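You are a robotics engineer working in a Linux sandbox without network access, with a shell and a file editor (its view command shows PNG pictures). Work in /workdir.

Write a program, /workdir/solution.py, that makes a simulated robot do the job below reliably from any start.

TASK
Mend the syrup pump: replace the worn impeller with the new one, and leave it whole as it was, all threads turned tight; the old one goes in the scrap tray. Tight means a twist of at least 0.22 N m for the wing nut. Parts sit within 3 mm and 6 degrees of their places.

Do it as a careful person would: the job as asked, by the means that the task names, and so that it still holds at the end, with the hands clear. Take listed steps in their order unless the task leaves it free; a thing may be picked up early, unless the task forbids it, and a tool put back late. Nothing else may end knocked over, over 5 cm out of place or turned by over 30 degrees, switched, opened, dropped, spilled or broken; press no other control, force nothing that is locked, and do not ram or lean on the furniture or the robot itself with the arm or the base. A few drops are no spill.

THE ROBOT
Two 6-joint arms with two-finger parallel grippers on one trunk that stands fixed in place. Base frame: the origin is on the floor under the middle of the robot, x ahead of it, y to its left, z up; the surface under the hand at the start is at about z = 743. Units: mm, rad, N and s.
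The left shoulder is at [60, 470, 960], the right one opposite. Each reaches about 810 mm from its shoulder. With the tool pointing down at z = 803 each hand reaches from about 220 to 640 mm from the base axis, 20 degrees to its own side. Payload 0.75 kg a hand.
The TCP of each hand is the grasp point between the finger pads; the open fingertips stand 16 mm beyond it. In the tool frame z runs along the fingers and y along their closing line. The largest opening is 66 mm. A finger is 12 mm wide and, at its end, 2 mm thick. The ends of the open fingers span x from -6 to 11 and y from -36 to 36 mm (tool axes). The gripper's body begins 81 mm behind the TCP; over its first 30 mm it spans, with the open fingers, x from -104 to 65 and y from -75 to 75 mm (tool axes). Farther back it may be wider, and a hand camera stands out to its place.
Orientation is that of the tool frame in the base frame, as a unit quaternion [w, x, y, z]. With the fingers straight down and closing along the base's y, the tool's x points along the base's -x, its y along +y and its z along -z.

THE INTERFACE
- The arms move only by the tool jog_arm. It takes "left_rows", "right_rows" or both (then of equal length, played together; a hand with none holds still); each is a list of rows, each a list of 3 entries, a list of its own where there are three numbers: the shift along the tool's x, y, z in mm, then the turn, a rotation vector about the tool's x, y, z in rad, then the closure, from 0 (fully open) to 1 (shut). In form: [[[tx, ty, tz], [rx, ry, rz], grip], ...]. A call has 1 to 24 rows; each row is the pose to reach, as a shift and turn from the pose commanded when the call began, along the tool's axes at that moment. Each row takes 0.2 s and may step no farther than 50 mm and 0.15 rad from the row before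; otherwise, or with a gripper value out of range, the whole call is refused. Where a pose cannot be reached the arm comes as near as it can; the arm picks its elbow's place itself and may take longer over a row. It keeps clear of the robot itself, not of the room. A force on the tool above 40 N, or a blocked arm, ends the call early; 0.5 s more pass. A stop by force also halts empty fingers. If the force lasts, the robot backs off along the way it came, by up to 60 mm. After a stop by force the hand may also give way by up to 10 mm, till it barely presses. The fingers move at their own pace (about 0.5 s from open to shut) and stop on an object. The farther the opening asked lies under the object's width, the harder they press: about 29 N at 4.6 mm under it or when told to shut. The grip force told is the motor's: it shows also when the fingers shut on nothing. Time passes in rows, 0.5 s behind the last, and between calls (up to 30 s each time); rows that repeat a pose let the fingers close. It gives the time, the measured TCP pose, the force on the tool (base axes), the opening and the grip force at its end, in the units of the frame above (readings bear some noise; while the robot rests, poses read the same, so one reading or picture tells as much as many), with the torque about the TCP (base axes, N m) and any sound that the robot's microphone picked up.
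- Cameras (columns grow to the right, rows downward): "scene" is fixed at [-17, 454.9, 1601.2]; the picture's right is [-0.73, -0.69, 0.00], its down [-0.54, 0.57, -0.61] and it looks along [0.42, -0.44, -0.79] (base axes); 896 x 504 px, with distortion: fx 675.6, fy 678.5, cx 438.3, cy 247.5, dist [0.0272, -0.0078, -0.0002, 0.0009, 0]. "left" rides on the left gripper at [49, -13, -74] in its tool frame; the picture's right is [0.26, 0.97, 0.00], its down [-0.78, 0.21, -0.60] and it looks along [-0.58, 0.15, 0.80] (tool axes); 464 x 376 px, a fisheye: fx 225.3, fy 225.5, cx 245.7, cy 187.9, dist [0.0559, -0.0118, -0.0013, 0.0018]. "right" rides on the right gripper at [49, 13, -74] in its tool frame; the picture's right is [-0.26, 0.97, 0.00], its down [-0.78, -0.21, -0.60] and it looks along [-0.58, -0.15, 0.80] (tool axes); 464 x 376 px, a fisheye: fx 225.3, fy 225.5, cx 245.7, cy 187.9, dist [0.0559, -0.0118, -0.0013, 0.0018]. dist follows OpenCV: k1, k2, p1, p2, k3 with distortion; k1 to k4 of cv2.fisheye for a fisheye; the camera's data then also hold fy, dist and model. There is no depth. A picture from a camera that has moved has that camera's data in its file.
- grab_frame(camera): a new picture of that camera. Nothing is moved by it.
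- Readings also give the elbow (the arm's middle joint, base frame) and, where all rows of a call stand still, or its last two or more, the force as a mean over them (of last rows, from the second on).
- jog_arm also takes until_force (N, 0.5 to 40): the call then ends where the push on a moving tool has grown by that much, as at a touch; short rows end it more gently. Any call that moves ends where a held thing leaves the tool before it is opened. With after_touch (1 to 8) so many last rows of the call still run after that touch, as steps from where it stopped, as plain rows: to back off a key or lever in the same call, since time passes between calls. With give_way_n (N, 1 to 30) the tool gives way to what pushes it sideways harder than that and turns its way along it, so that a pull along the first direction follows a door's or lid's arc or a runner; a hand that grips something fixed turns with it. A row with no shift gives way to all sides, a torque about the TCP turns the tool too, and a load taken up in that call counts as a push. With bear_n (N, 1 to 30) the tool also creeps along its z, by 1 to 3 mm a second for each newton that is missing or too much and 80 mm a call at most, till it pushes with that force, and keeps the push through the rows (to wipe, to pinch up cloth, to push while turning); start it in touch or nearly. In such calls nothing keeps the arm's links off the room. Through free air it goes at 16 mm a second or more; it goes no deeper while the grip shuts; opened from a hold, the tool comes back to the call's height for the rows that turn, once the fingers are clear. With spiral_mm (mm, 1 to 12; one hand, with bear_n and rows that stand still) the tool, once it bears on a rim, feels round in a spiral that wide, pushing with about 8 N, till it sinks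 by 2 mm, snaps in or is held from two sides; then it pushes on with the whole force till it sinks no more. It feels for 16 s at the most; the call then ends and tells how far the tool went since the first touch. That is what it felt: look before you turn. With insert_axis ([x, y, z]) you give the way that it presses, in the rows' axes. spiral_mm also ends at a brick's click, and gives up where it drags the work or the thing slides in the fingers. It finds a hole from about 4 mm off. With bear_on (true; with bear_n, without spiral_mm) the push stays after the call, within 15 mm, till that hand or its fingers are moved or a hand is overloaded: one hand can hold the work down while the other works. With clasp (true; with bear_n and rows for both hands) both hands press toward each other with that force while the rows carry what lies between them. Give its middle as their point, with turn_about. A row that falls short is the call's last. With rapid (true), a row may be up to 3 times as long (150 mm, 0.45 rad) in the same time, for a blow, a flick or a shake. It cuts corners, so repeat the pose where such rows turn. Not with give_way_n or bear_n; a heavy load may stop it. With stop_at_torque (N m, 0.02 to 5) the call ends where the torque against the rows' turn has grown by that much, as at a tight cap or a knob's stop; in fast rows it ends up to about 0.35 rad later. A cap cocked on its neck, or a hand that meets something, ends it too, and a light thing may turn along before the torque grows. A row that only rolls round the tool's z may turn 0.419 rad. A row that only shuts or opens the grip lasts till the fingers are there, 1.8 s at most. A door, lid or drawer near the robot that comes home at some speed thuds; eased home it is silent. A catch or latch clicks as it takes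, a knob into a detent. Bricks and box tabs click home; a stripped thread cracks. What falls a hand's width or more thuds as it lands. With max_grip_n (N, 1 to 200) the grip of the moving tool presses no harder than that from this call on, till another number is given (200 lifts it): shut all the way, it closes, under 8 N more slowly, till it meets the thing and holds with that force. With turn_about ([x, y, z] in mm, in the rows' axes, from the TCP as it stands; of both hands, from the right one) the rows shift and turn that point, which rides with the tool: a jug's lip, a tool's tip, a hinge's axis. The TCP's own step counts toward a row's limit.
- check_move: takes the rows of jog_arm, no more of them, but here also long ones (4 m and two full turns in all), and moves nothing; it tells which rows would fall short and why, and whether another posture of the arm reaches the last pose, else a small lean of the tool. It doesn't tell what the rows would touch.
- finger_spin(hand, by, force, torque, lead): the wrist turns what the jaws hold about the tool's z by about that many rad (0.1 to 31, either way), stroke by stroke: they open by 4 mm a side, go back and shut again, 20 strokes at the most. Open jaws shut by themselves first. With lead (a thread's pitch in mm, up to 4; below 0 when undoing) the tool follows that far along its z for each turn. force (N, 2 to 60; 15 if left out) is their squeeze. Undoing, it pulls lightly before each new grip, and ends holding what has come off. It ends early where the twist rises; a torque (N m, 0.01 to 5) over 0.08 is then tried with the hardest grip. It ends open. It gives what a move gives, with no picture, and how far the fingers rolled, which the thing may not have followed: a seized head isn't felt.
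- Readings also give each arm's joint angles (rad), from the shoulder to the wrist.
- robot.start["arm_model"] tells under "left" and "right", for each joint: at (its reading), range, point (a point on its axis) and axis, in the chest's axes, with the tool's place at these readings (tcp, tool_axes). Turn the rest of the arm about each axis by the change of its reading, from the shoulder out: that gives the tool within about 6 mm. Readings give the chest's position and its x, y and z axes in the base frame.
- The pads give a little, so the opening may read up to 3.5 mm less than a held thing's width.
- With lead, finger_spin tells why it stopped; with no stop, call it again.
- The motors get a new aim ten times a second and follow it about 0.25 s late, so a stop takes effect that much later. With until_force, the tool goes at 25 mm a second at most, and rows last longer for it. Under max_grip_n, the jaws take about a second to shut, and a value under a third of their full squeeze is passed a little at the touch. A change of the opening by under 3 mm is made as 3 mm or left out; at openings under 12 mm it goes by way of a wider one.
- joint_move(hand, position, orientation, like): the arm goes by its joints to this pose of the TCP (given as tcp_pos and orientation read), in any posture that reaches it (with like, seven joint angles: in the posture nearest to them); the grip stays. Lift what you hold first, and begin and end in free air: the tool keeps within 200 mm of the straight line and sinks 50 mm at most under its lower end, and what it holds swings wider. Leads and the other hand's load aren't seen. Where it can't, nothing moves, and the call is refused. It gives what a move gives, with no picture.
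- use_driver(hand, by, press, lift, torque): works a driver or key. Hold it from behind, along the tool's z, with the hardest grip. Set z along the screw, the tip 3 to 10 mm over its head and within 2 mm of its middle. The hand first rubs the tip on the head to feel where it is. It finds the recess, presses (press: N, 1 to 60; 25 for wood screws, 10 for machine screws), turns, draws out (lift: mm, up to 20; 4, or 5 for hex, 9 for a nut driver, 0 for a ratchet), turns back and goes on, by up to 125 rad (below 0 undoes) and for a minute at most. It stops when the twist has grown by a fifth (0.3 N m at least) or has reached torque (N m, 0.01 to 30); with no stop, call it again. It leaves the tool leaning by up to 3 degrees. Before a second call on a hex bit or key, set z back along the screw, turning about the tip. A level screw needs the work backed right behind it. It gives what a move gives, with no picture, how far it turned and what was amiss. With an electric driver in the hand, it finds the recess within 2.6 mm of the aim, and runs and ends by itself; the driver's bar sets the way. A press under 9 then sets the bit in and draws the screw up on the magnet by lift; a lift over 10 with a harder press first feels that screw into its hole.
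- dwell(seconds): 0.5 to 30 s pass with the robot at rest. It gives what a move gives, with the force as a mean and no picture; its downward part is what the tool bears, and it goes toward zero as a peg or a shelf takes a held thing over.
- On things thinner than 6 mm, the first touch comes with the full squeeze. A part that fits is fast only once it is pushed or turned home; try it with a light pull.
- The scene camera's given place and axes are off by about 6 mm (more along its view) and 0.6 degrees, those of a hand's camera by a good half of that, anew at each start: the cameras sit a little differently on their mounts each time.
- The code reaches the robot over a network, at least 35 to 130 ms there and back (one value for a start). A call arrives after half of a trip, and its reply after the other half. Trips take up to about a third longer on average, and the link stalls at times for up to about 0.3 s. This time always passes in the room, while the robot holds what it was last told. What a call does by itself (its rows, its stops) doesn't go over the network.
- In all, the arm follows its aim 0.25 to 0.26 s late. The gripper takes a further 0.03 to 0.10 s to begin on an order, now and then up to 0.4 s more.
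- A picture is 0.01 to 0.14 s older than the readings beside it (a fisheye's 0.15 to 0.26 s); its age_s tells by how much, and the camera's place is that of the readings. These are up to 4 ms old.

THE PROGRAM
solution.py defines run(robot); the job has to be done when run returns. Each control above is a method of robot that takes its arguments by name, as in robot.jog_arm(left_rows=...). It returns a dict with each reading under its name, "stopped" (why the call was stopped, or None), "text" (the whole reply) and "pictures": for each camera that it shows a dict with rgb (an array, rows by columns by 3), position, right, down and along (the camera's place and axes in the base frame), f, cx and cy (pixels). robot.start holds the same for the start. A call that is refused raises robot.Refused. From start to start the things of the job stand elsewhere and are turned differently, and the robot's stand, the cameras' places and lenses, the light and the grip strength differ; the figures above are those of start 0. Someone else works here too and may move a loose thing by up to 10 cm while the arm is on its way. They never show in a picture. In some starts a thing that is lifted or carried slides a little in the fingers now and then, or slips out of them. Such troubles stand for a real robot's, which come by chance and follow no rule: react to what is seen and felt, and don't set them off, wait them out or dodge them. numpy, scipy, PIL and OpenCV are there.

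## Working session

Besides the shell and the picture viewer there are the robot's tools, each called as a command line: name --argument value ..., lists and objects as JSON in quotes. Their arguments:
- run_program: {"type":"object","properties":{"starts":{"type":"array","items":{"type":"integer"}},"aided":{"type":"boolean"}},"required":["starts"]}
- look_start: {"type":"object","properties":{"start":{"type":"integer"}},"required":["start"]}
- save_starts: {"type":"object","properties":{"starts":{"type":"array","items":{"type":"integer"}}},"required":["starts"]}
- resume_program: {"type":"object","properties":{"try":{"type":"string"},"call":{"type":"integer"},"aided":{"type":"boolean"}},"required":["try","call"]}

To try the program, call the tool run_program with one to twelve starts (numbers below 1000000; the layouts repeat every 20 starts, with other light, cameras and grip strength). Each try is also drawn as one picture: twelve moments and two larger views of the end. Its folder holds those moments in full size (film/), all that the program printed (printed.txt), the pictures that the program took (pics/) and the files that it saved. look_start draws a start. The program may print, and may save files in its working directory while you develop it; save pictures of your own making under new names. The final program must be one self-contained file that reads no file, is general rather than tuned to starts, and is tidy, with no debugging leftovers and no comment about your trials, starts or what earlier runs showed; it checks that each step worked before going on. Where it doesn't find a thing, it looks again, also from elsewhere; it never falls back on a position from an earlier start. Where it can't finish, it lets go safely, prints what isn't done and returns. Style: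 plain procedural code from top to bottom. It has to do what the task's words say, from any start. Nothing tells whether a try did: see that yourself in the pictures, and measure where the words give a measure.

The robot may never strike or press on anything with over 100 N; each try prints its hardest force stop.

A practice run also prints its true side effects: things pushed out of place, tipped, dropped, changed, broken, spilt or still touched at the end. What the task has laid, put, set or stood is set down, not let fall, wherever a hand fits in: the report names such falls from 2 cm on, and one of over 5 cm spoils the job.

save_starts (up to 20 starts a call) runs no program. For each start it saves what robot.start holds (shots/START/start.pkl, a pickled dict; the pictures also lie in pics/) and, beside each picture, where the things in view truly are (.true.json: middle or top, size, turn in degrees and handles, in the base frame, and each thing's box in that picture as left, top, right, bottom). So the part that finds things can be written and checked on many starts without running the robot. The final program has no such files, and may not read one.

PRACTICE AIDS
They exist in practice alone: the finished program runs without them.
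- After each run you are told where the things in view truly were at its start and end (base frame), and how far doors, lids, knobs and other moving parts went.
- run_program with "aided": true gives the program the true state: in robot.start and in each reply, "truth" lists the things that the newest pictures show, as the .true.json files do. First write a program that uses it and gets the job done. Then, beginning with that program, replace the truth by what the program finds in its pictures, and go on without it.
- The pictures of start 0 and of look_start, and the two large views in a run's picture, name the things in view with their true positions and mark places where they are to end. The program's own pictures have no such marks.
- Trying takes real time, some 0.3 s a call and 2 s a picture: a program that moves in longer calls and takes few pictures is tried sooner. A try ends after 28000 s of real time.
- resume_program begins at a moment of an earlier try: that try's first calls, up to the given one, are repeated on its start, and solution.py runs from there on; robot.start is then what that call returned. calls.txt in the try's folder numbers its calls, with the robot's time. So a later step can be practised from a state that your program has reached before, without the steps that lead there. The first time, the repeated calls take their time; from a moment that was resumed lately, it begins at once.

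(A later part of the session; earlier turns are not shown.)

```bash
cd /workdir && cat src/a_geometry.py src/b_shapes.py src/c_vision.py
```

```text
"""Mend the syrup pump: swap the worn impeller for the new one and close it tight.

Every part is found by fitting its outline to the hand cameras' pictures. The pump
doubles as the target on which each arm's joint offsets are calibrated.
Poses are 4x4 matrices; units are mm, rad, N and N m.
"""
from types import SimpleNamespace

import cv2
import numpy as np
from scipy.optimize import least_squares
from scipy.spatial import ConvexHull
from scipy.spatial.transform import Rotation

SIDE = {"left": 1, "right": -1}
JOINTS = [0, 1, 3, 4, 5, 6]
UP = np.array([0.0, 0.0, 1.0])
TWIST = 2.88
CELL = 3
CELLS = np.moveaxis(np.mgrid[180:660:CELL, -900:900:CELL], 0, 2).astype(float)


class Failed(Exception):
    """A step could not be completed."""


class Stopped(Failed):
    """The robot ended a move early."""


# ---------------------------------------------------------------- geometry

def shift(x=0.0, y=0.0, z=0.0):
    pose = np.eye(4)
    pose[:3, 3] = x, y, z
    return pose


def turn(x=0.0, y=0.0, z=0.0):
    pose = np.eye(4)
    pose[:3, :3] = cv2.Rodrigues(np.array([x, y, z], float))[0]
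    return pose


def to_pose(six):
    return shift(*six[:3]) @ turn(*six[3:6])


def to_six(pose):
    return np.r_[pose[:3, 3], Rotation.from_matrix(pose[:3, :3]).as_rotvec()]


def inv(pose):
    return np.linalg.inv(pose)


def apply(pose, points):
    return np.asarray(points, float) @ pose[:3, :3].T + pose[:3, 3]


def norm(vectors):
    return np.linalg.norm(vectors, axis=-1)


def unit(vectors):
    return vectors / np.maximum(norm(vectors), 1e-9)[..., None]


def wrap(angle, period=2 * np.pi):
    return (angle + period / 2) % period - period / 2


def yaw_of(pose):
    return np.arctan2(pose[1, 0] - pose[0, 1], pose[0, 0] + pose[1, 1])


def tilt_of(pose):
    return np.arccos(np.clip(pose[2, 2], -1, 1))


def grid(*axes):
    return np.stack(np.meshgrid(*axes, indexing="ij"), -1).reshape(-1, len(axes))


def project(view, points):
    """Pixels of points that are given in the camera's frame."""
    radius = np.maximum(norm(points[..., :2]), 1e-9)
    angle = np.minimum(np.arctan2(radius, points[..., 2]), 1.6 if view.fisheye else 0.9)
    t = angle if view.fisheye else np.tan(angle)
    gain = t * np.polyval(view.lens, t * t) / radius
    return points[..., :2] * gain[..., None] * view.focal + view.centre


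def sample(image, pixels, outside=0.0):
    """Values of an image at a two-dimensional array of pixels."""
    pixels = pixels.astype(np.float32)
    return np.concatenate([cv2.remap(image, pixels[k:k + 30000], None, cv2.INTER_LINEAR, borderValue=outside)
                           for k in range(0, len(pixels), 30000)])


# ---------------------------------------------------------------- shapes of the parts

def lathe(profile, sides=24):
    """Corner points of a body turned about z from (radius, z) pairs."""
    a = np.arange(sides) * 2 * np.pi / sides
    return np.vstack([np.c_[r * np.cos(a), r * np.sin(a), np.full(sides, z)] for r, z in profile])


def drum(radius, bottom, top, sides=24):
    return lathe([(radius, bottom), (radius, top)], sides)


def edge_samples(a, b, normals, step):
    count = max(1, round(norm(b - a) / step))
    return [np.r_[a + (b - a) * (k + 0.5) / count, unit(b - a), normals] for k in range(count)]


def make_shape(solids, rims=(), step=3.0):
    """A shape from convex solids and the rims of its holes.

    Each edge sample holds a point, its tangent and the normals of the two faces.
    """
    planes, edges = [], []
    for points in solids:
        hull = ConvexHull(points)
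        planes.append(np.unique(hull.equations.round(5) + 0.0, axis=0))
        for i, neighbours in enumerate(hull.neighbors):
            for k, j in enumerate(neighbours):
                normals = hull.equations[[i, j], :3]
                if j > i and normals[0] @ normals[1] < 0.9999:
                    edges += edge_samples(*points[np.delete(hull.simplices[i], k)], normals.ravel(), step)
    edges = np.array(edges)
    beside = edges[:, :3] + 0.3 * unit(edges[:, 6:9] + edges[:, 9:])
    for faces in planes:
        depth = edges[:, :3] @ faces[:, :3].T + faces[:, 3]
        flush = (depth.max(1) < 0.02) & ((depth > -0.02).sum(1) < 2)
        keep = ~flush & ((beside @ faces[:, :3].T + faces[:, 3]).max(1) > 0)
        edges, beside = edges[keep], beside[keep]
    holes = [e for rim in rims for a, b in zip(rim, np.roll(rim, 1, 0))
             for e in edge_samples(a, b, np.r_[UP, -UP], step)]
    return SimpleNamespace(solids=solids, planes=planes, edges=np.vstack([edges, *holes]))


def at_studs(*solids):
    return [apply(stud, points) for stud in STUDS for points in solids]


def rounded_box(x, y, bottom, top, r):
    cut = 0.29 * r
    insets = [(0, r, r), (r, 0, r), (r, r, 0), (cut, cut, r), (cut, r, cut), (r, cut, cut)]
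    return np.vstack([grid([a - x, x - a], [b - y, y - b], [bottom + c, top - c]) for a, b, c in insets])


# The pump's frame lies on its axis at the cover's top face, with x toward the motor.
# A loose part's frame lies on its axis at its foot. All share one measured scale.
TABLE_Z = -104.0
STUDS = [turn(z=k * 2 * np.pi / 3) @ shift(60) for k in range(3)]
COVER_SEAT = shift(z=-8)
GEARBOX = rounded_box(50, 55, -98, -48, 5)
MOTOR = apply(shift(z=-73) @ turn(y=np.pi / 2), lathe([(30, 50), (30, 151), (25, 163)], 40))
BODY = [GEARBOX, MOTOR, grid([-65, 65], [-80, 80], [-104, -99]), drum(44, -48, -8, 72),
        *[apply(shift(z=-29) @ turn(x=np.pi / 2), drum(*port))
          for port in ((9.5, -76, 76), (12.5, 76, 80), (12.5, -80, -76))],
        *at_studs(drum(11, -18, -8), grid([-20, 0], [-9, 9], [-18, -8]))]
LID = [drum(44, 0, 8, 72), lathe([(17, 8), (17, 30), (15, 32)], 36),
       *at_studs(drum(11, 0, 8), grid([-20, 0], [-9, 9], [0, 8]))]
OPEN_PUMP = make_shape(BODY + at_studs(drum(3, -8, 8, 12)), [lathe([(r, -8)], 72) for r in (30.9, 36, 39)])
SHUT_PUMP = make_shape(BODY + [apply(COVER_SEAT, s) for s in LID], [lathe([(15, 24)], 36)])
COVER = make_shape(LID, [lathe([(15, 32)], 36), *at_studs(lathe([(3.4, 8)], 12))], 2.5)
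VANE = [grid([5, 27.5], [-2, 2], [0, 27.4]), drum(2.5, 0, 27.4, 10) + [27.5, 0, 0]]
IMPELLER = make_shape([drum(10.5, 0, 44.5), *[apply(turn(z=k * np.pi / 3), s) for k in range(6) for s in VANE]],
                      [apply(turn(z=np.pi / 6), lathe([(5.8, 44.5)], 6))], 2.0)
WING = np.array([(x, y, z) for y in (-1.75, 1.75) for x, z in
                 [(5, 1.5), (12, 3.1), (19, 12.6), (18, 19.7), (16.1, 21.2), (9.4, 21.5), (5, 10)]])
NUT = make_shape([lathe([(7.3, 0), (7.3, 9.6), (6.7, 10.6)]), WING, WING * [-1, 1, 1]],
                 [lathe([(3.1, 10.6)], 16)], 1.2)
JAW = np.array([(8, 0, 15.5), (-1.7, 0, 15.4), (8, 1.75, 15.5), (-1.7, 1.75, 15.4), (-20.6, 5.2, -36.5),
                (18.3, 5.2, -36.5), (18.3, 24.5, -36.5), (-20.6, 24.5, -36.5)])
KNUCKLE = apply(shift(17, 0, -56) @ turn(x=-np.pi / 2), drum(11, 6, 30, 12))
FINGER = make_shape([JAW], step=1.5)
FINGER_BULK = make_shape([JAW, np.vstack([JAW[4:], KNUCKLE, grid([-25, 25], [9, 30], [-85])])], step=50)


# ---------------------------------------------------------------- reading pictures

def make_view(picture, cast=None):
    """A picture with its lens, its gradients and how gold, brown, blue and red each pixel is."""
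    fisheye = picture.get("model") == "fisheye"
    dist = list(picture.get("dist", [0.0] * 5))
    u, _, v = np.linalg.svd(np.c_[picture["right"], picture["down"], picture["along"]])
    camera = shift(*picture["position"])
    camera[:3, :3] = u @ v
    rgb = picture["rgb"].astype(np.float32)
    lab = cv2.GaussianBlur(cv2.cvtColor(rgb / 255, cv2.COLOR_RGB2Lab), (0, 0), 0.7)
    dx, dy = cv2.Sobel(lab, -1, 1, 0) / 8, cv2.Sobel(lab, -1, 0, 1) / 8
    level = np.log(cv2.GaussianBlur(rgb, (0, 0), 0.6) + 12)
    if cast is None:
        chroma = (level - level[..., 1:2])[lab[..., 0] > np.median(lab[..., 0])]
        cast = np.median(chroma[np.ptp(chroma, axis=1) < 0.4], axis=0)
    r, g, b = np.moveaxis(level - cast, 2, 0)
    return SimpleNamespace(
        rgb=rgb, camera=camera, fisheye=fisheye, cast=cast, dx=dx, dy=dy, light=lab[..., 0], blockers=[],
        lens=[*(dist[3::-1] if fisheye else [dist[4], dist[1], dist[0]]), 1.0],
        focal=np.array([picture["f"], picture.get("fy", picture["f"])]),
        centre=np.array([picture["cx"], picture["cy"]]),
        grain=max(0.9, 2.2 * float(np.median(norm(dx)))),
        gold=ramp(g - b, 0.15, 0.4) * ramp(r - g, -0.12, 0.0) * ramp(g - b - 0.7 * (r - g), -0.05, 0.1),
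        brown=ramp(r - b, 0.25, 0.45),
        blue=ramp(b - r, 0.2, 0.45),
        red=ramp(r - g, 0.35, 0.6) * ramp(0.7 * (r - g) - (g - b), -0.05, 0.1))


def ramp(values, low, high):
    return np.clip((values - low) / (high - low), 0, 1)


def hidden(view, points, bodies):
    """Which points lie outside the picture or behind one of the (shape, pose) bodies."""
    pixels = project(view, apply(inv(view.camera), points))
    lost = (pixels < 2).any(1) | (pixels > np.array(view.light.shape[::-1]) - 3).any(1)
    if view.fisheye:
        lost |= norm(pixels - view.centre) > 1.1 * view.focal[0]
    for shape, pose in [*bodies, *view.blockers]:
        eye = apply(inv(pose), view.camera[:3, 3])
        sight = (apply(inv(pose), points) - eye).astype(np.float32)
        for faces in shape.planes:
            rest = np.flatnonzero(~lost)
            rate = sight[rest] @ faces[:, :3].T.astype(np.float32) + 1e-6
            cut = -(faces[:, :3] @ eye + faces[:, 3] + 0.15).astype(np.float32) / rate
            enter = np.where(rate < 0, cut, 0).max(1, initial=0)
            lost[rest] = enter < np.where(rate > 0, cut, 1).min(1, initial=1)
    return lost


def clearance(free):
    """For each cell of a map, the distance to the nearest that isn't free."""
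    return CELL * cv2.distanceTransform(np.pad(free, 1).astype(np.uint8), cv2.DIST_L2, 5)[1:-1, 1:-1]


def bare(view):
    """How surely each pixel shows a bare stretch of table or board."""
    level = np.log(cv2.GaussianBlur(view.rgb, (0, 0), 1.2) + 20)
    contrast = cv2.morphologyEx(level, cv2.MORPH_GRADIENT, np.ones((4, 4), np.uint8)).max(2)
    return (1 - ramp(contrast, 0.08, 0.16)) * (1 - view.red) * (1 - view.gold)


def outline(view, shape, pose, others=()):
    """The edge samples of a shape that show in the view."""
    edges = shape.edges
    sight = apply(inv(pose), view.camera[:3, 3]) - edges[:, :3]
    first, second = (edges[:, 6:9] * sight).sum(1) > 0, (edges[:, 9:] * sight).sum(1) > 0
    sharp = (edges[:, 6:9] * edges[:, 9:]).sum(1) < 0.5
    edges = edges[(first != second) | (first & sharp)]
    return edges[~hidden(view, apply(pose, edges[:, :3]), [(shape, pose), *others])]


def nearest_edges(view, edges, pose, reach):
    """For each sample: the normal in the picture, the best edge along it and whether there is one."""
    local = inv(view.camera) @ pose
    pixels = project(view, apply(local, edges[:, :3]))
    along = unit(project(view, apply(local, edges[:, :3] + 0.1 * edges[:, 3:6])) - pixels)
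    normal = along[:, ::-1] * [-1, 1]
    steps = np.arange(-reach - 0.5, reach + 0.6, 0.5)
    line = pixels[:, None] + normal[:, None] * steps[:, None]
    dx, dy = sample(view.dx, line), sample(view.dy, line)
    across = cv2.blur(norm(dx * normal[:, None, :1] + dy * normal[:, None, 1:]), (3, 1))
    askew = norm(dx * along[:, None, :1] + dy * along[:, None, 1:])[:, 1:-1]
    before, here, after = across[:, :-2], across[:, 1:-1], across[:, 2:]
    peak = (here > before) & (here >= after) & (here > view.grain) & (askew < 0.6 * here)
    merit = peak * np.sqrt(here) * np.exp(-(steps[1:-1] / reach) ** 2)
    offset = steps[1:-1] + 0.25 * (after - before) / np.maximum(2 * here - before - after, 1e-6)
    best = offset[np.arange(len(edges)), merit.argmax(1)]
    return normal, pixels + normal * best[:, None], merit.max(1) > 0


def fit_outline(view, sights, spread, reaches, start=None, noise=1.2):
    """Fit parameters, zero give or take spread, so that outlines lie on the picture's edges.

    sights holds (edge samples, function from parameters to their pose) pairs.
    Gives the parameters, the share of samples that lie on an edge, and their information.
    """
    spread = np.asarray(spread, float)
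    x = np.zeros(len(spread)) if start is None else np.array(start, float)
    sights = [(edges, pose_at) for edges, pose_at in sights if len(edges)]
    if sum(len(edges) for edges, _ in sights) < 12:
        return x, 0.0, np.zeros((len(x), len(x)))
    to_camera = inv(view.camera)

    def pixels(y):
        return np.vstack([project(view, apply(to_camera @ pose_at(y), e[:, :3])) for e, pose_at in sights])

    for reach in reaches:
        matches = [nearest_edges(view, edges, pose_at(x), reach) for edges, pose_at in sights]
        normal, goal, found = (np.concatenate(column) for column in zip(*matches))
        now = pixels(x)
        miss = ((now - goal) * normal).sum(1)
        slope = np.stack([((pixels(x + d) - now) * normal).sum(1) for d in np.diag(spread / 100)], 1) * 100
        step = np.zeros(len(x))
        for _ in range(4):
            weight = found / (1 + ((miss + slope @ step) * 3 / reach) ** 2) ** 2 / noise ** 2
            info = slope.T @ (slope * weight[:, None])
            step = -np.linalg.solve(info + np.eye(len(x)), slope.T @ (weight * miss) + x / spread)
        x = x + step * spread
    share = np.mean(found * np.exp(-((miss + slope @ step) / 0.9) ** 2))
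    return x, share, info / np.outer(spread, spread)


def fit_shape(view, shape, pose, spread, reaches=(4, 3, 2, 2), others=(), tries=1):
    """Refine a shape's pose from a few starts. Gives the pose, the share on edges and the information."""
    random = np.random.default_rng(0)
    sights = [(outline(view, shape, pose, others), lambda x: pose @ to_pose(x))]
    starts = [random.normal(0, 0.8, 6) * spread * (k > 0) for k in range(tries)]
    x = max((fit_outline(view, sights, spread, reaches, s) for s in starts), key=lambda fit: fit[1])[0]
    sights = [(outline(view, shape, pose @ to_pose(x), others), sights[0][1])]
    x, share, info = fit_outline(view, sights, spread, (2, 2, 1.5), x)
    return pose @ to_pose(x), share, info


def sized(pose, scale):
    return pose @ np.diag([scale, scale, scale, 1.0])


def standing(place):
    return shift(*place[:3]) @ turn(z=place[3])


def pump_merit(view, places, scale=1.0):
    """How well the picture's colours match the shut pump at each (x, y, z, yaw) place."""
    cos, sin = np.cos(places[:, 3:]), np.sin(places[:, 3:])

    def colour(image, points):
        x, y, z = np.asarray(points, float).T * scale
        world = places[:, None, :3] + np.stack([cos * x - sin * y, sin * x + cos * y, 0 * cos + z], -1)
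        return sample(image, project(view, apply(inv(view.camera), world))).mean(1)

    size = 8 * view.focal[0] / norm(view.camera[:3, 3] - places[:, :3].mean(0))
    gold = np.sqrt(cv2.GaussianBlur(view.gold, (0, 0), size))
    blue = cv2.GaussianBlur(view.blue, (0, 0), size / 2)
    nuts = np.array([colour(gold, [apply(stud, [0, 0, 11])]) for stud in STUDS])
    disc = lathe([(34, 0)], 9)
    return (nuts.mean(0) + nuts.min(0) - colour(gold, disc) - colour(blue, disc)
            + 0.5 * colour(blue, grid([95, 120, 145], [-15, 15], [-65]))
            - 0.3 * colour(blue, [(130, -62, -73), (130, 62, -73), (205, 0, -73)]))


def edge_merit(view, shape, pose, points):
    """How well the picture's edges match a shape at this pose about the origin, shifted to each point."""
    above = SimpleNamespace(**{**vars(view), "camera": pointing([0, 0, 300], 0.0), "blockers": []})
    edges = outline(above, shape, pose)
    edges = edges[abs(edges[:, 3:6] @ pose[2, :3]) < 0.7]
    edges = edges[::len(edges) // 70 + 1]
    local = apply(inv(view.camera), points[:, None] + apply(pose, edges[:, :3])).astype(np.float32)
    pixels = project(view, local)
    along = unit(project(view, local + edges[:, 3:6] @ (inv(view.camera) @ pose)[:3, :3].T) - pixels)
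    xx, yy, xy = ((a * b).sum(2) for a, b in ((view.dx, view.dx), (view.dy, view.dy), (view.dx, view.dy)))
    field = np.dstack([yy - xx, -2 * xy]) / (xx + yy + 3 * view.grain ** 2)[..., None]
    seen = sample(cv2.GaussianBlur(field, (0, 0), 0.8), pixels)
    u, v = along[..., 0], along[..., 1]
    return (seen[..., 0] * (u * u - v * v) + seen[..., 1] * 2 * u * v).mean(1)
```

```bash
cd /workdir && cat src/d_motion.py src/e_calibrate.py
```

```text
# ---------------------------------------------------------------- the arms

def pointing(point, heading, lean=(0.0, 0.0)):
    """A tool pose with the fingers down and the hand camera looking toward the heading."""
    return shift(*point) @ turn(*lean[:2]) @ turn(z=heading) @ turn(y=np.pi)


def bearing(arm, point):
    return np.arctan2(point[1] - arm.shoulder[1], point[0] - arm.shoulder[0])


def stretch(arm, point):
    return norm(point[:2] - arm.shoulder[:2])


def to_polar(arm, pose):
    """Bearing, stretch, height, lean about x and y, and wrist roll of a tool pose."""
    point, back = pose[:3, 3], -pose[:3, 2]
    lean = unit(np.cross(UP, back)) * np.arctan2(norm(back[:2]), back[2])
    heading = yaw_of(turn(*-lean) @ pose @ turn(y=np.pi))
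    return np.r_[bearing(arm, point), stretch(arm, point), point[2], lean[:2], wrap(heading - bearing(arm, point))]


def from_polar(arm, polar):
    point = arm.shoulder[:2] + polar[1] * np.array([np.cos(polar[0]), np.sin(polar[0])])
    return pointing([*point, polar[2]], polar[0] + polar[5], polar[3:5])


def forward(arm, angles):
    """The tool's pose at these joint angles, and its Jacobian."""
    model, pose, points, axes = arm.model, arm.chest, [], []
    for j, angle in zip(JOINTS, angles):
        point, axis = np.array(model["point"][j]), unit(np.array(model["axis"][j]))
        points.append(apply(pose, point))
        axes.append(pose[:3, :3] @ axis)
        pose = pose @ shift(*point) @ turn(*axis * (angle - model["at"][j])) @ shift(*-point)
    pose = pose @ shift(*model["tcp"]) @ arm.tool_turn
    return pose, np.c_[np.cross(axes, pose[:3, 3] - points), 200 * np.array(axes)].T


def gap(pose, goal):
    """Shift and turn from a pose to a goal in base axes, the turn as an arc of 200 mm radius."""
    return np.r_[goal[:3, 3] - pose[:3, 3], 200 * to_six(goal @ inv(pose))[3:]]


def joints_for(arm, pose):
    """Joint angles, elbow up, that put the tool at this pose."""
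    polar = to_polar(arm, pose)
    way = np.sign(arm.model["axis"][0][2])
    angles = np.array([way * polar[0], 0.2, 1.8, 0.0, 1.1, -way * polar[5]])
    for _ in range(30):
        now, jacobian = forward(arm, angles)
        miss = gap(now, pose)
        if norm(miss) < 0.01:
            break
        angles += np.clip(np.linalg.solve(jacobian.T @ jacobian + 25 * np.eye(6), jacobian.T @ miss), -0.4, 0.4)
    return angles


def read_pose(job, arm):
    w, x, y, z = job.reading[arm.name + "_orientation"]
    return shift(*job.reading[arm.name + "_tcp_pos"]) @ turn(*Rotation.from_quat([x, y, z, w]).as_rotvec())


def read_joints(job, arm):
    return np.array(job.reading[arm.name + "_joint angles"])[JOINTS]


def opening(job, arm):
    return job.reading[arm.name + "_grip_width"]


def joint_error(arm, angles, offsets):
    """What takes a pose as read to the pose as it truly is."""
    return forward(arm, angles + offsets)[0] @ inv(forward(arm, angles)[0])


def tool_pose(job, arm):
    return joint_error(arm, read_joints(job, arm), arm.offsets) @ read_pose(job, arm)


def push_on(job, arm):
    """The upward force on the tool, with the joints' friction in it."""
    return job.reading[arm.name + "_ft_force"][2]


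def make_arm(job, name):
    """An arm's model and state.

    offsets take its joint readings to the truth, and bias takes wanted readings to commands.
    drag is how far a command has to lead a joint, for each mm of stretch; way is where each last went.
    goal is the true pose last asked for, and aim the pose that was commanded for it.
    """
    model = job.reading["arm_model"][name]
    chest = shift(*job.reading["chest position"]) @ turn(*to_six_of_axes(job.reading["chest axes"]))
    arm = SimpleNamespace(
        name=name, model=model, chest=chest, tool_turn=turn(*to_six_of_axes(model["tool_axes"])),
        shoulder=apply(chest, model["point"][1]), offsets=np.zeros(6), calibration=np.zeros(6),
        drag=np.zeros(6), width=66.0, cast=None, parked=False, load=None)
    accept_pose(job, arm)
    arm.given_mount = inv(arm.aim) @ make_view(job.reading["pictures"][name]).camera
    arm.mount = arm.given_mount
    return arm


def accept_pose(job, arm):
    """Start commanding afresh from where the arm stands."""
    arm.aim, arm.goal, arm.trail = read_pose(job, arm), tool_pose(job, arm), read_joints(job, arm)
    arm.bias, arm.way = np.zeros(6), np.zeros(6)


def to_six_of_axes(axes):
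    return Rotation.from_matrix(np.transpose(axes)).as_rotvec()


def call(job, control, **arguments):
    reply = getattr(job.robot, control)(**arguments)
    if "left_tcp_pos" in reply:
        job.reading = reply
    return reply


def jog(job, arm, aims, **options):
    """Play commanded poses, one a row. Raises Stopped if the robot ends them early."""
    for k in range(0, len(aims), 24):
        steps = [to_six(inv(arm.aim) @ aim).round(5) for aim in aims[k:k + 24]]
        rows = [[s[:3].tolist(), s[3:].tolist(), float(np.clip(1 - arm.width / 66, 0, 1))] for s in steps]
        stopped = call(job, "jog_arm", **{arm.name + "_rows": rows}, **options)["stopped"]
        arm.aim = arm.aim @ to_pose(steps[-1])
        if stopped:
            accept_pose(job, arm)
            raise Stopped(stopped)


def drive(job, arm, poses, rest=1):
    """Go through true poses, one a row, leading each joint by its drag. Then rest for some rows."""
    aims = []
    for pose in poses:
        angles = joints_for(arm, pose) - arm.offsets + arm.bias
        arm.way = np.where(abs(angles - arm.trail) > 0.0011, np.sign(angles - arm.trail), arm.way)
        arm.trail = np.clip(arm.trail, angles - 0.001, angles + 0.001)
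        last, aim = (aims or [arm.aim])[-1], forward(arm, angles + arm.way * arm.drag * stretch(arm, pose[:3, 3]))[0]
        step = to_six(inv(last) @ aim)
        count = int(max(norm(step[:3]) / 48, norm(step[3:]) / 0.148)) + 1
        aims += [last @ to_pose(step * (k + 1) / count) for k in range(count)]
    arm.goal, arm.parked = poses[-1], False
    jog(job, arm, aims + aims[-1:] * rest)


def path(arm, start, end, step):
    """Poses from start to end, swung round the shoulder and clear of the wrist's end stop."""
    a, b = to_polar(arm, start), to_polar(arm, end)
    d = b - a
    length = norm(d[:3] * [max(a[1], b[1]), 1, 1])
    count = int(max(length / step, (abs(d[0] + d[5]) + norm(d[3:5])) / 0.135)) + 1
    return [from_polar(arm, a + d * (k + 1) / count) for k in range(count)]


def move(job, arm, *poses, step=25.0, rest=2):
    """Go through these true poses, easing into the last."""
    rows = [arm.goal]
    for pose in poses:
        rows += path(arm, rows[-1], pose, step)
    drive(job, arm, rows[1:-1] + path(arm, *rows[-2:], min(step, 9)), rest)


def correct(job, arm, gain, height=True):
    """Add a share of the tool's miss to the bias; with the height left alone, the heavy joints rest."""
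    jacobian = forward(arm, read_joints(job, arm))[1]
    miss = gap(tool_pose(job, arm), arm.goal)
    used = np.array([True, height, height, True, True, True])
    weights = np.array([1, 1, height, 0.1, 0.1, 0.3])
    arm.bias[used] += gain * np.linalg.lstsq(jacobian[:, used] * weights[:, None], miss * weights, rcond=None)[0]


def keep_on_line(job, arm):
    """Add the tool's miss to the bias, all but its miss in height."""
    miss = gap(tool_pose(job, arm), arm.goal) * [0.6, 0.6, 0, 0.8, 0.8, 0.5]
    arm.bias += np.linalg.solve(forward(arm, read_joints(job, arm))[1], miss)


def settle(job, arm, goal, across=1.0, along=1.2, tries=8):
    """Move to a pose nearby and correct till the tool is there. Gives whether it got there."""
    for k in range(tries + 1):
        miss = gap(tool_pose(job, arm), goal)
        level = abs(miss[2]) < along and norm(miss[3:5]) < 4
        there = level and norm(miss[:2]) < across and abs(miss[5]) < 6 * across
        if there or k == tries:
            note("settle", k, miss.round(1))
            arm.bias += joints_for(arm, arm.goal) - joints_for(arm, goal)
            arm.goal = goal
            return there
        correct(job, arm, 0.75 if k else 1.0, height=k == 0 or not level)
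        move(job, arm, goal, step=8, rest=1)


def roll(job, arm, angle, step=0.4, **options):
    """Roll the wrist once the fingers are set; a positive angle does a right-hand thread up."""
    count = int(abs(angle) / step) + 1
    arm.goal = arm.goal @ turn(z=angle)
    jog(job, arm, [arm.aim @ turn(z=angle * k / count) for k in [*range(count + 1), count]], **options)


def set_opening(job, arm, width, **options):
    arm.width = width
    jog(job, arm, [arm.aim], **options)
    return opening(job, arm)


def overreach(arm, pose):
    """How much too far out a tool pose lies for the arm; below zero it is in reach."""
    wrist = apply(pose, [0, 0, -200]) - arm.shoulder
    return norm(wrist[:2]) - np.sqrt(594 ** 2 - wrist[2] ** 2)


def raised(arm, pose, height):
    """The pose at this height at least, drawn in toward the shoulder as far as that needs."""
    pose = shift(z=max(height - pose[2, 3], 0)) @ pose
    return shift(*unit(arm.shoulder[:2] - pose[:2, 3]) * max(overreach(arm, pose), 0)) @ pose


def travel(job, arm, goal):
    """Go up, across and down to a pose, with the other arm out of the way."""
    for other in job.arms:
        if other is not arm and not other.parked:
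            park(job, other)
    clear = job.pump[2, 3] + 95
    if norm(gap(arm.goal, goal)[:2]) < 40:
        clear = min(clear, max(arm.goal[2, 3], goal[2, 3]))
    move(job, arm, raised(arm, arm.goal, clear), raised(arm, goal, clear), raised(arm, goal, 0), step=30, rest=3)


def park(job, arm):
    home = pointing(arm.shoulder + [270, 90 * SIDE[arm.name], 90], 0.0)
    move(job, arm, raised(arm, arm.goal, job.pump[2, 3] + 110), home, step=35, rest=0)
    arm.parked = True


# ---------------------------------------------------------------- looking and calibrating

def finger_poses(width):
    return [np.diag([1.0, side, 1.0, 1.0]) @ shift(y=width / 2) for side in (1, -1)]


def look(job, arm):
    """A new view from the arm's camera, placed where that camera truly is."""
    picture = call(job, "grab_frame", camera=arm.name)["pictures"][arm.name]
    view = make_view(picture, arm.cast)
    view.arm, view.joints, view.width = arm, read_joints(job, arm), opening(job, arm)
    view.read = view.camera @ inv(arm.given_mount)
    place_view(view)
    return view


def place_view(view):
    arm = view.arm
    view.tool = joint_error(arm, view.joints, arm.offsets) @ view.read
    view.camera = view.tool @ arm.mount
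    view.blockers = [(FINGER_BULK, view.tool @ pose) for pose in finger_poses(view.width - 1)]


def calibrate_mount(job, arm):
    """Find how the camera sits on the hand, from the outline of the fingers."""
    spread = np.array([3, 3, 4, 0.005, 0.005, 0.005])
    random = np.random.default_rng(0)
    total, weighted, good = np.diag(spread ** -2.0), np.zeros(6), 0
    for width in (30, 66, 40, 55, 20, 66):
        set_opening(job, arm, width)
        view = look(job, arm)
        view.camera, view.blockers = arm.given_mount, []
        sights = []
        for pose in finger_poses(view.width):
            edges = outline(view, FINGER, pose)
            tip = edges[:, 2] > 15
            edges = edges[(edges[:, 2] > -22) & (tip | ((edges[:, 0] > 0) == (abs(edges[:, 4]) > 0.2)))]
            sights.append((edges, lambda x, pose=pose: view.camera @ to_pose(x) @ inv(view.camera) @ pose))
        x, share, info = max((fit_outline(view, sights, spread, (20, 12, 8, 4, 2, 2), random.normal(0, spread), 0.5)
                              for _ in range(15)), key=lambda fit: fit[1])
        note("mount", arm.name, x, share)
        if share > 0.55:
            total, weighted, good = total + info, weighted + (info + np.diag(spread ** -2.0)) @ x, good + 1
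        if good == 2:
            arm.mount = arm.given_mount @ inv(to_pose(np.linalg.solve(total, weighted)))
            return
    raise Failed("the %s camera doesn't show its fingers" % arm.name)


def adjust(job):
    """Solve for the pump's pose and scale and the arms' joint offsets over all sightings."""
    spread = np.radians([1.5, 0.5, 0.5, 3, 3, 3])
    slack = np.diag([0.5, 0.5, 0.5, 0.003, 0.003, 0.003]) ** 2
    roots = [np.linalg.cholesky(inv(inv(v.info + np.eye(6) * 1e-3) + slack)).T for v in job.sightings]

    def misses(x):
        found = [x[5:11] / spread, x[11:] / spread, [(x[4] - 1) / 0.04]]
        for view, root in zip(job.sightings, roots):
            offsets = x[5:11] if view.arm is job.arms[0] else x[11:]
            camera = joint_error(view.arm, view.joints, offsets) @ view.read @ view.arm.mount
            seen = view.pump.copy()
            seen[:3, 3] *= x[4]
            found.append(root @ to_six(inv(standing(x)) @ camera @ seen))
        return np.concatenate(found)

    start = np.r_[job.pump[:3, 3], yaw_of(job.pump), job.scale, job.arms[0].offsets, job.arms[1].offsets]
    x = least_squares(misses, start, loss="soft_l1", x_scale=np.r_[5, 5, 5, [0.02] * 14], max_nfev=25).x
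    job.scale, job.pump = x[4], sized(standing(x), x[4])
    for arm, offsets in zip(job.arms, (x[5:11], x[11:])):
        arm.offsets = arm.calibration = offsets
    job.table = x[2] + TABLE_Z * x[4]


def sight_pump(job, arm, rough):
    """Look at the shut pump and add what is seen to the calibration."""
    view = look(job, arm)
    guess = job.pump
    if rough:
        near = np.arange(-48, 49, 4)
        places = grid(near, near, [-24, -12, 0, 12, 24], np.arange(-0.2, 0.21, 0.05)) + np.r_[guess[:3, 3], yaw_of(guess)]
        guess = sized(standing(places[pump_merit(view, places, job.scale).argmax()]), job.scale)
    spread = np.array([2, 2, 6, 0.05, 0.05, 0.03]) if rough else np.array([3, 3, 3, 0.015, 0.015, 0.015])
    pose, share, view.info = fit_shape(view, SHUT_PUMP, guess, spread, (8, 6, 4, 3, 2), tries=30 if rough else 10)
    note("sight", arm.name, share, to_six(inv(job.pump) @ pose))
    show(view, [(SHUT_PUMP, pose)])
    if share < 0.38:
        return False
    view.pump = sized(inv(view.camera) @ pose, 1 / job.scale)
    view.pump[:3, 3] /= job.scale
    job.sightings.append(view)
    adjust(job)
    if arm.cast is None:
        arm.cast = grey_of(view, pose)
    return True


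def grey_of(view, pump):
    """The camera's colour cast, from the bare metal of the cover."""
    pixels = project(view, apply(inv(view.camera) @ pump, lathe([(30, 0), (36, 0), (8, 24)])))
    level = np.log(sample(view.rgb, pixels[None])[0] + 12)
    level = level[level.max(1) <= max(np.log(250), np.percentile(level.max(1), 20))]
    return np.median(level - level[:, 1:2], axis=0)


def viewpoint(arm, point, height, back, twist=0.0):
    """A tool pose above a point and short of it, from which the hand camera sees it."""
    heading = bearing(arm, point) + twist
    way = np.array([np.cos(heading), np.sin(heading), 0])
    stand = raised(arm, pointing(point - back * way, heading), point[2] + height)[:3, 3]
    ahead = point - stand + 30 * way
    return pointing(stand, np.arctan2(ahead[1], ahead[0]))


def measure_drag(job, arm):
    """Work shoulder and elbow up and down to see how far their commands must lead them."""
    angles, nudge, leads = joints_for(arm, arm.aim), np.array([0, 0.01, 0.005, 0, 0, 0]), []
    for steps in ((-2, -4, -5, -6, -7, -7, -7), (-5, -3, -2, -1, 0, 0, 0)):
        jog(job, arm, [forward(arm, angles + k * nudge)[0] for k in steps])
        leads.append(angles + steps[-1] * nudge - read_joints(job, arm))
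    arm.drag = np.clip((leads[1] - leads[0]) * [0, 0.4, 0.25, 0, 0, 0], 0, 0.025) / stretch(arm, arm.aim[:3, 3])
    note("drag", arm.name, 1000 * leads[0], 1000 * leads[1])


def calibrate(job, arm):
    """Circle the shut pump to learn where it stands and how the arm's readings are off."""
    travel(job, arm, viewpoint(arm, job.pump[:3, 3], 130, 40))
    measure_drag(job, arm)
    calibrate_mount(job, arm)
    seen = sight_pump(job, arm, True)
    for height, back, twist in ((100, 30, 1.2), (65, 20, 0.5), (60, 110, 0), (100, 30, -1.2), (65, 20, -0.4),
                                (150, 0, 0), (90, 60, 0.8), (90, 60, -0.8)):
        move(job, arm, viewpoint(arm, job.pump[:3, 3], height if seen else 140, back, twist), rest=3)
        seen += sight_pump(job, arm, seen < 2)
        if seen == 6:
            break
    if seen < 4:
        raise Failed("the %s camera doesn't find the pump" % arm.name)


def anchor(job, arm, others=()):
    """Look at the pump and let the play in the arm's joints, or a slide of the pump, explain what is seen."""
    view = look(job, arm)
    random = np.random.default_rng(0)

    def slid(x):
        return job.pump @ standing([x[6], x[7], 0, x[8]])

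    def pump_at(x):
        camera = joint_error(arm, view.joints, arm.calibration + x[:6]) @ view.read @ arm.mount
        return view.camera @ inv(camera) @ slid(x)

    if arm.load:
        others = [*others, (arm.load.shape, view.tool @ arm.load.held)]
    sights = [(outline(view, job.shape, job.pump, others), pump_at)]
    start = np.r_[arm.offsets - arm.calibration, 0, 0, 0]
    for slide, tries in ((0.05, 5), (5.0, 25)):
        spread = np.array([0.003, 0.003, 0.004, 0.008, 0.008, 0.025, slide, slide, slide / 100])
        x, share, _ = max((fit_outline(view, sights, spread, (6, 4, 3, 2, 1.5), start + random.normal(0, spread) * (k > 0))
                           for k in range(tries)), key=lambda fit: fit[1])
        note("anchor", share, (1000 * x[:6]).round(), x[6:])
        if share > 0.42:
            job.pump, arm.offsets = slid(x), arm.calibration + x[:6]
            before = view.tool
            place_view(view)
            arm.goal = view.tool @ inv(before) @ arm.goal
            break
    return view


def start_job(robot):
    job = SimpleNamespace(robot=robot, reading=robot.start, sightings=[], scale=1.0, shape=SHUT_PUMP,
                          ground=np.zeros((*CELLS.shape[:2], 3), np.float32))
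    job.arms = [make_arm(job, name) for name in SIDE]
    places = grid(np.arange(180, 600, 8), np.arange(-450, 450, 8), [845], np.arange(0, 6.28, 0.14))
    merit = sum(pump_merit(make_view(p), places) for p in robot.start["pictures"].values())
    job.pump = standing(places[merit.argmax()])
    return job
```

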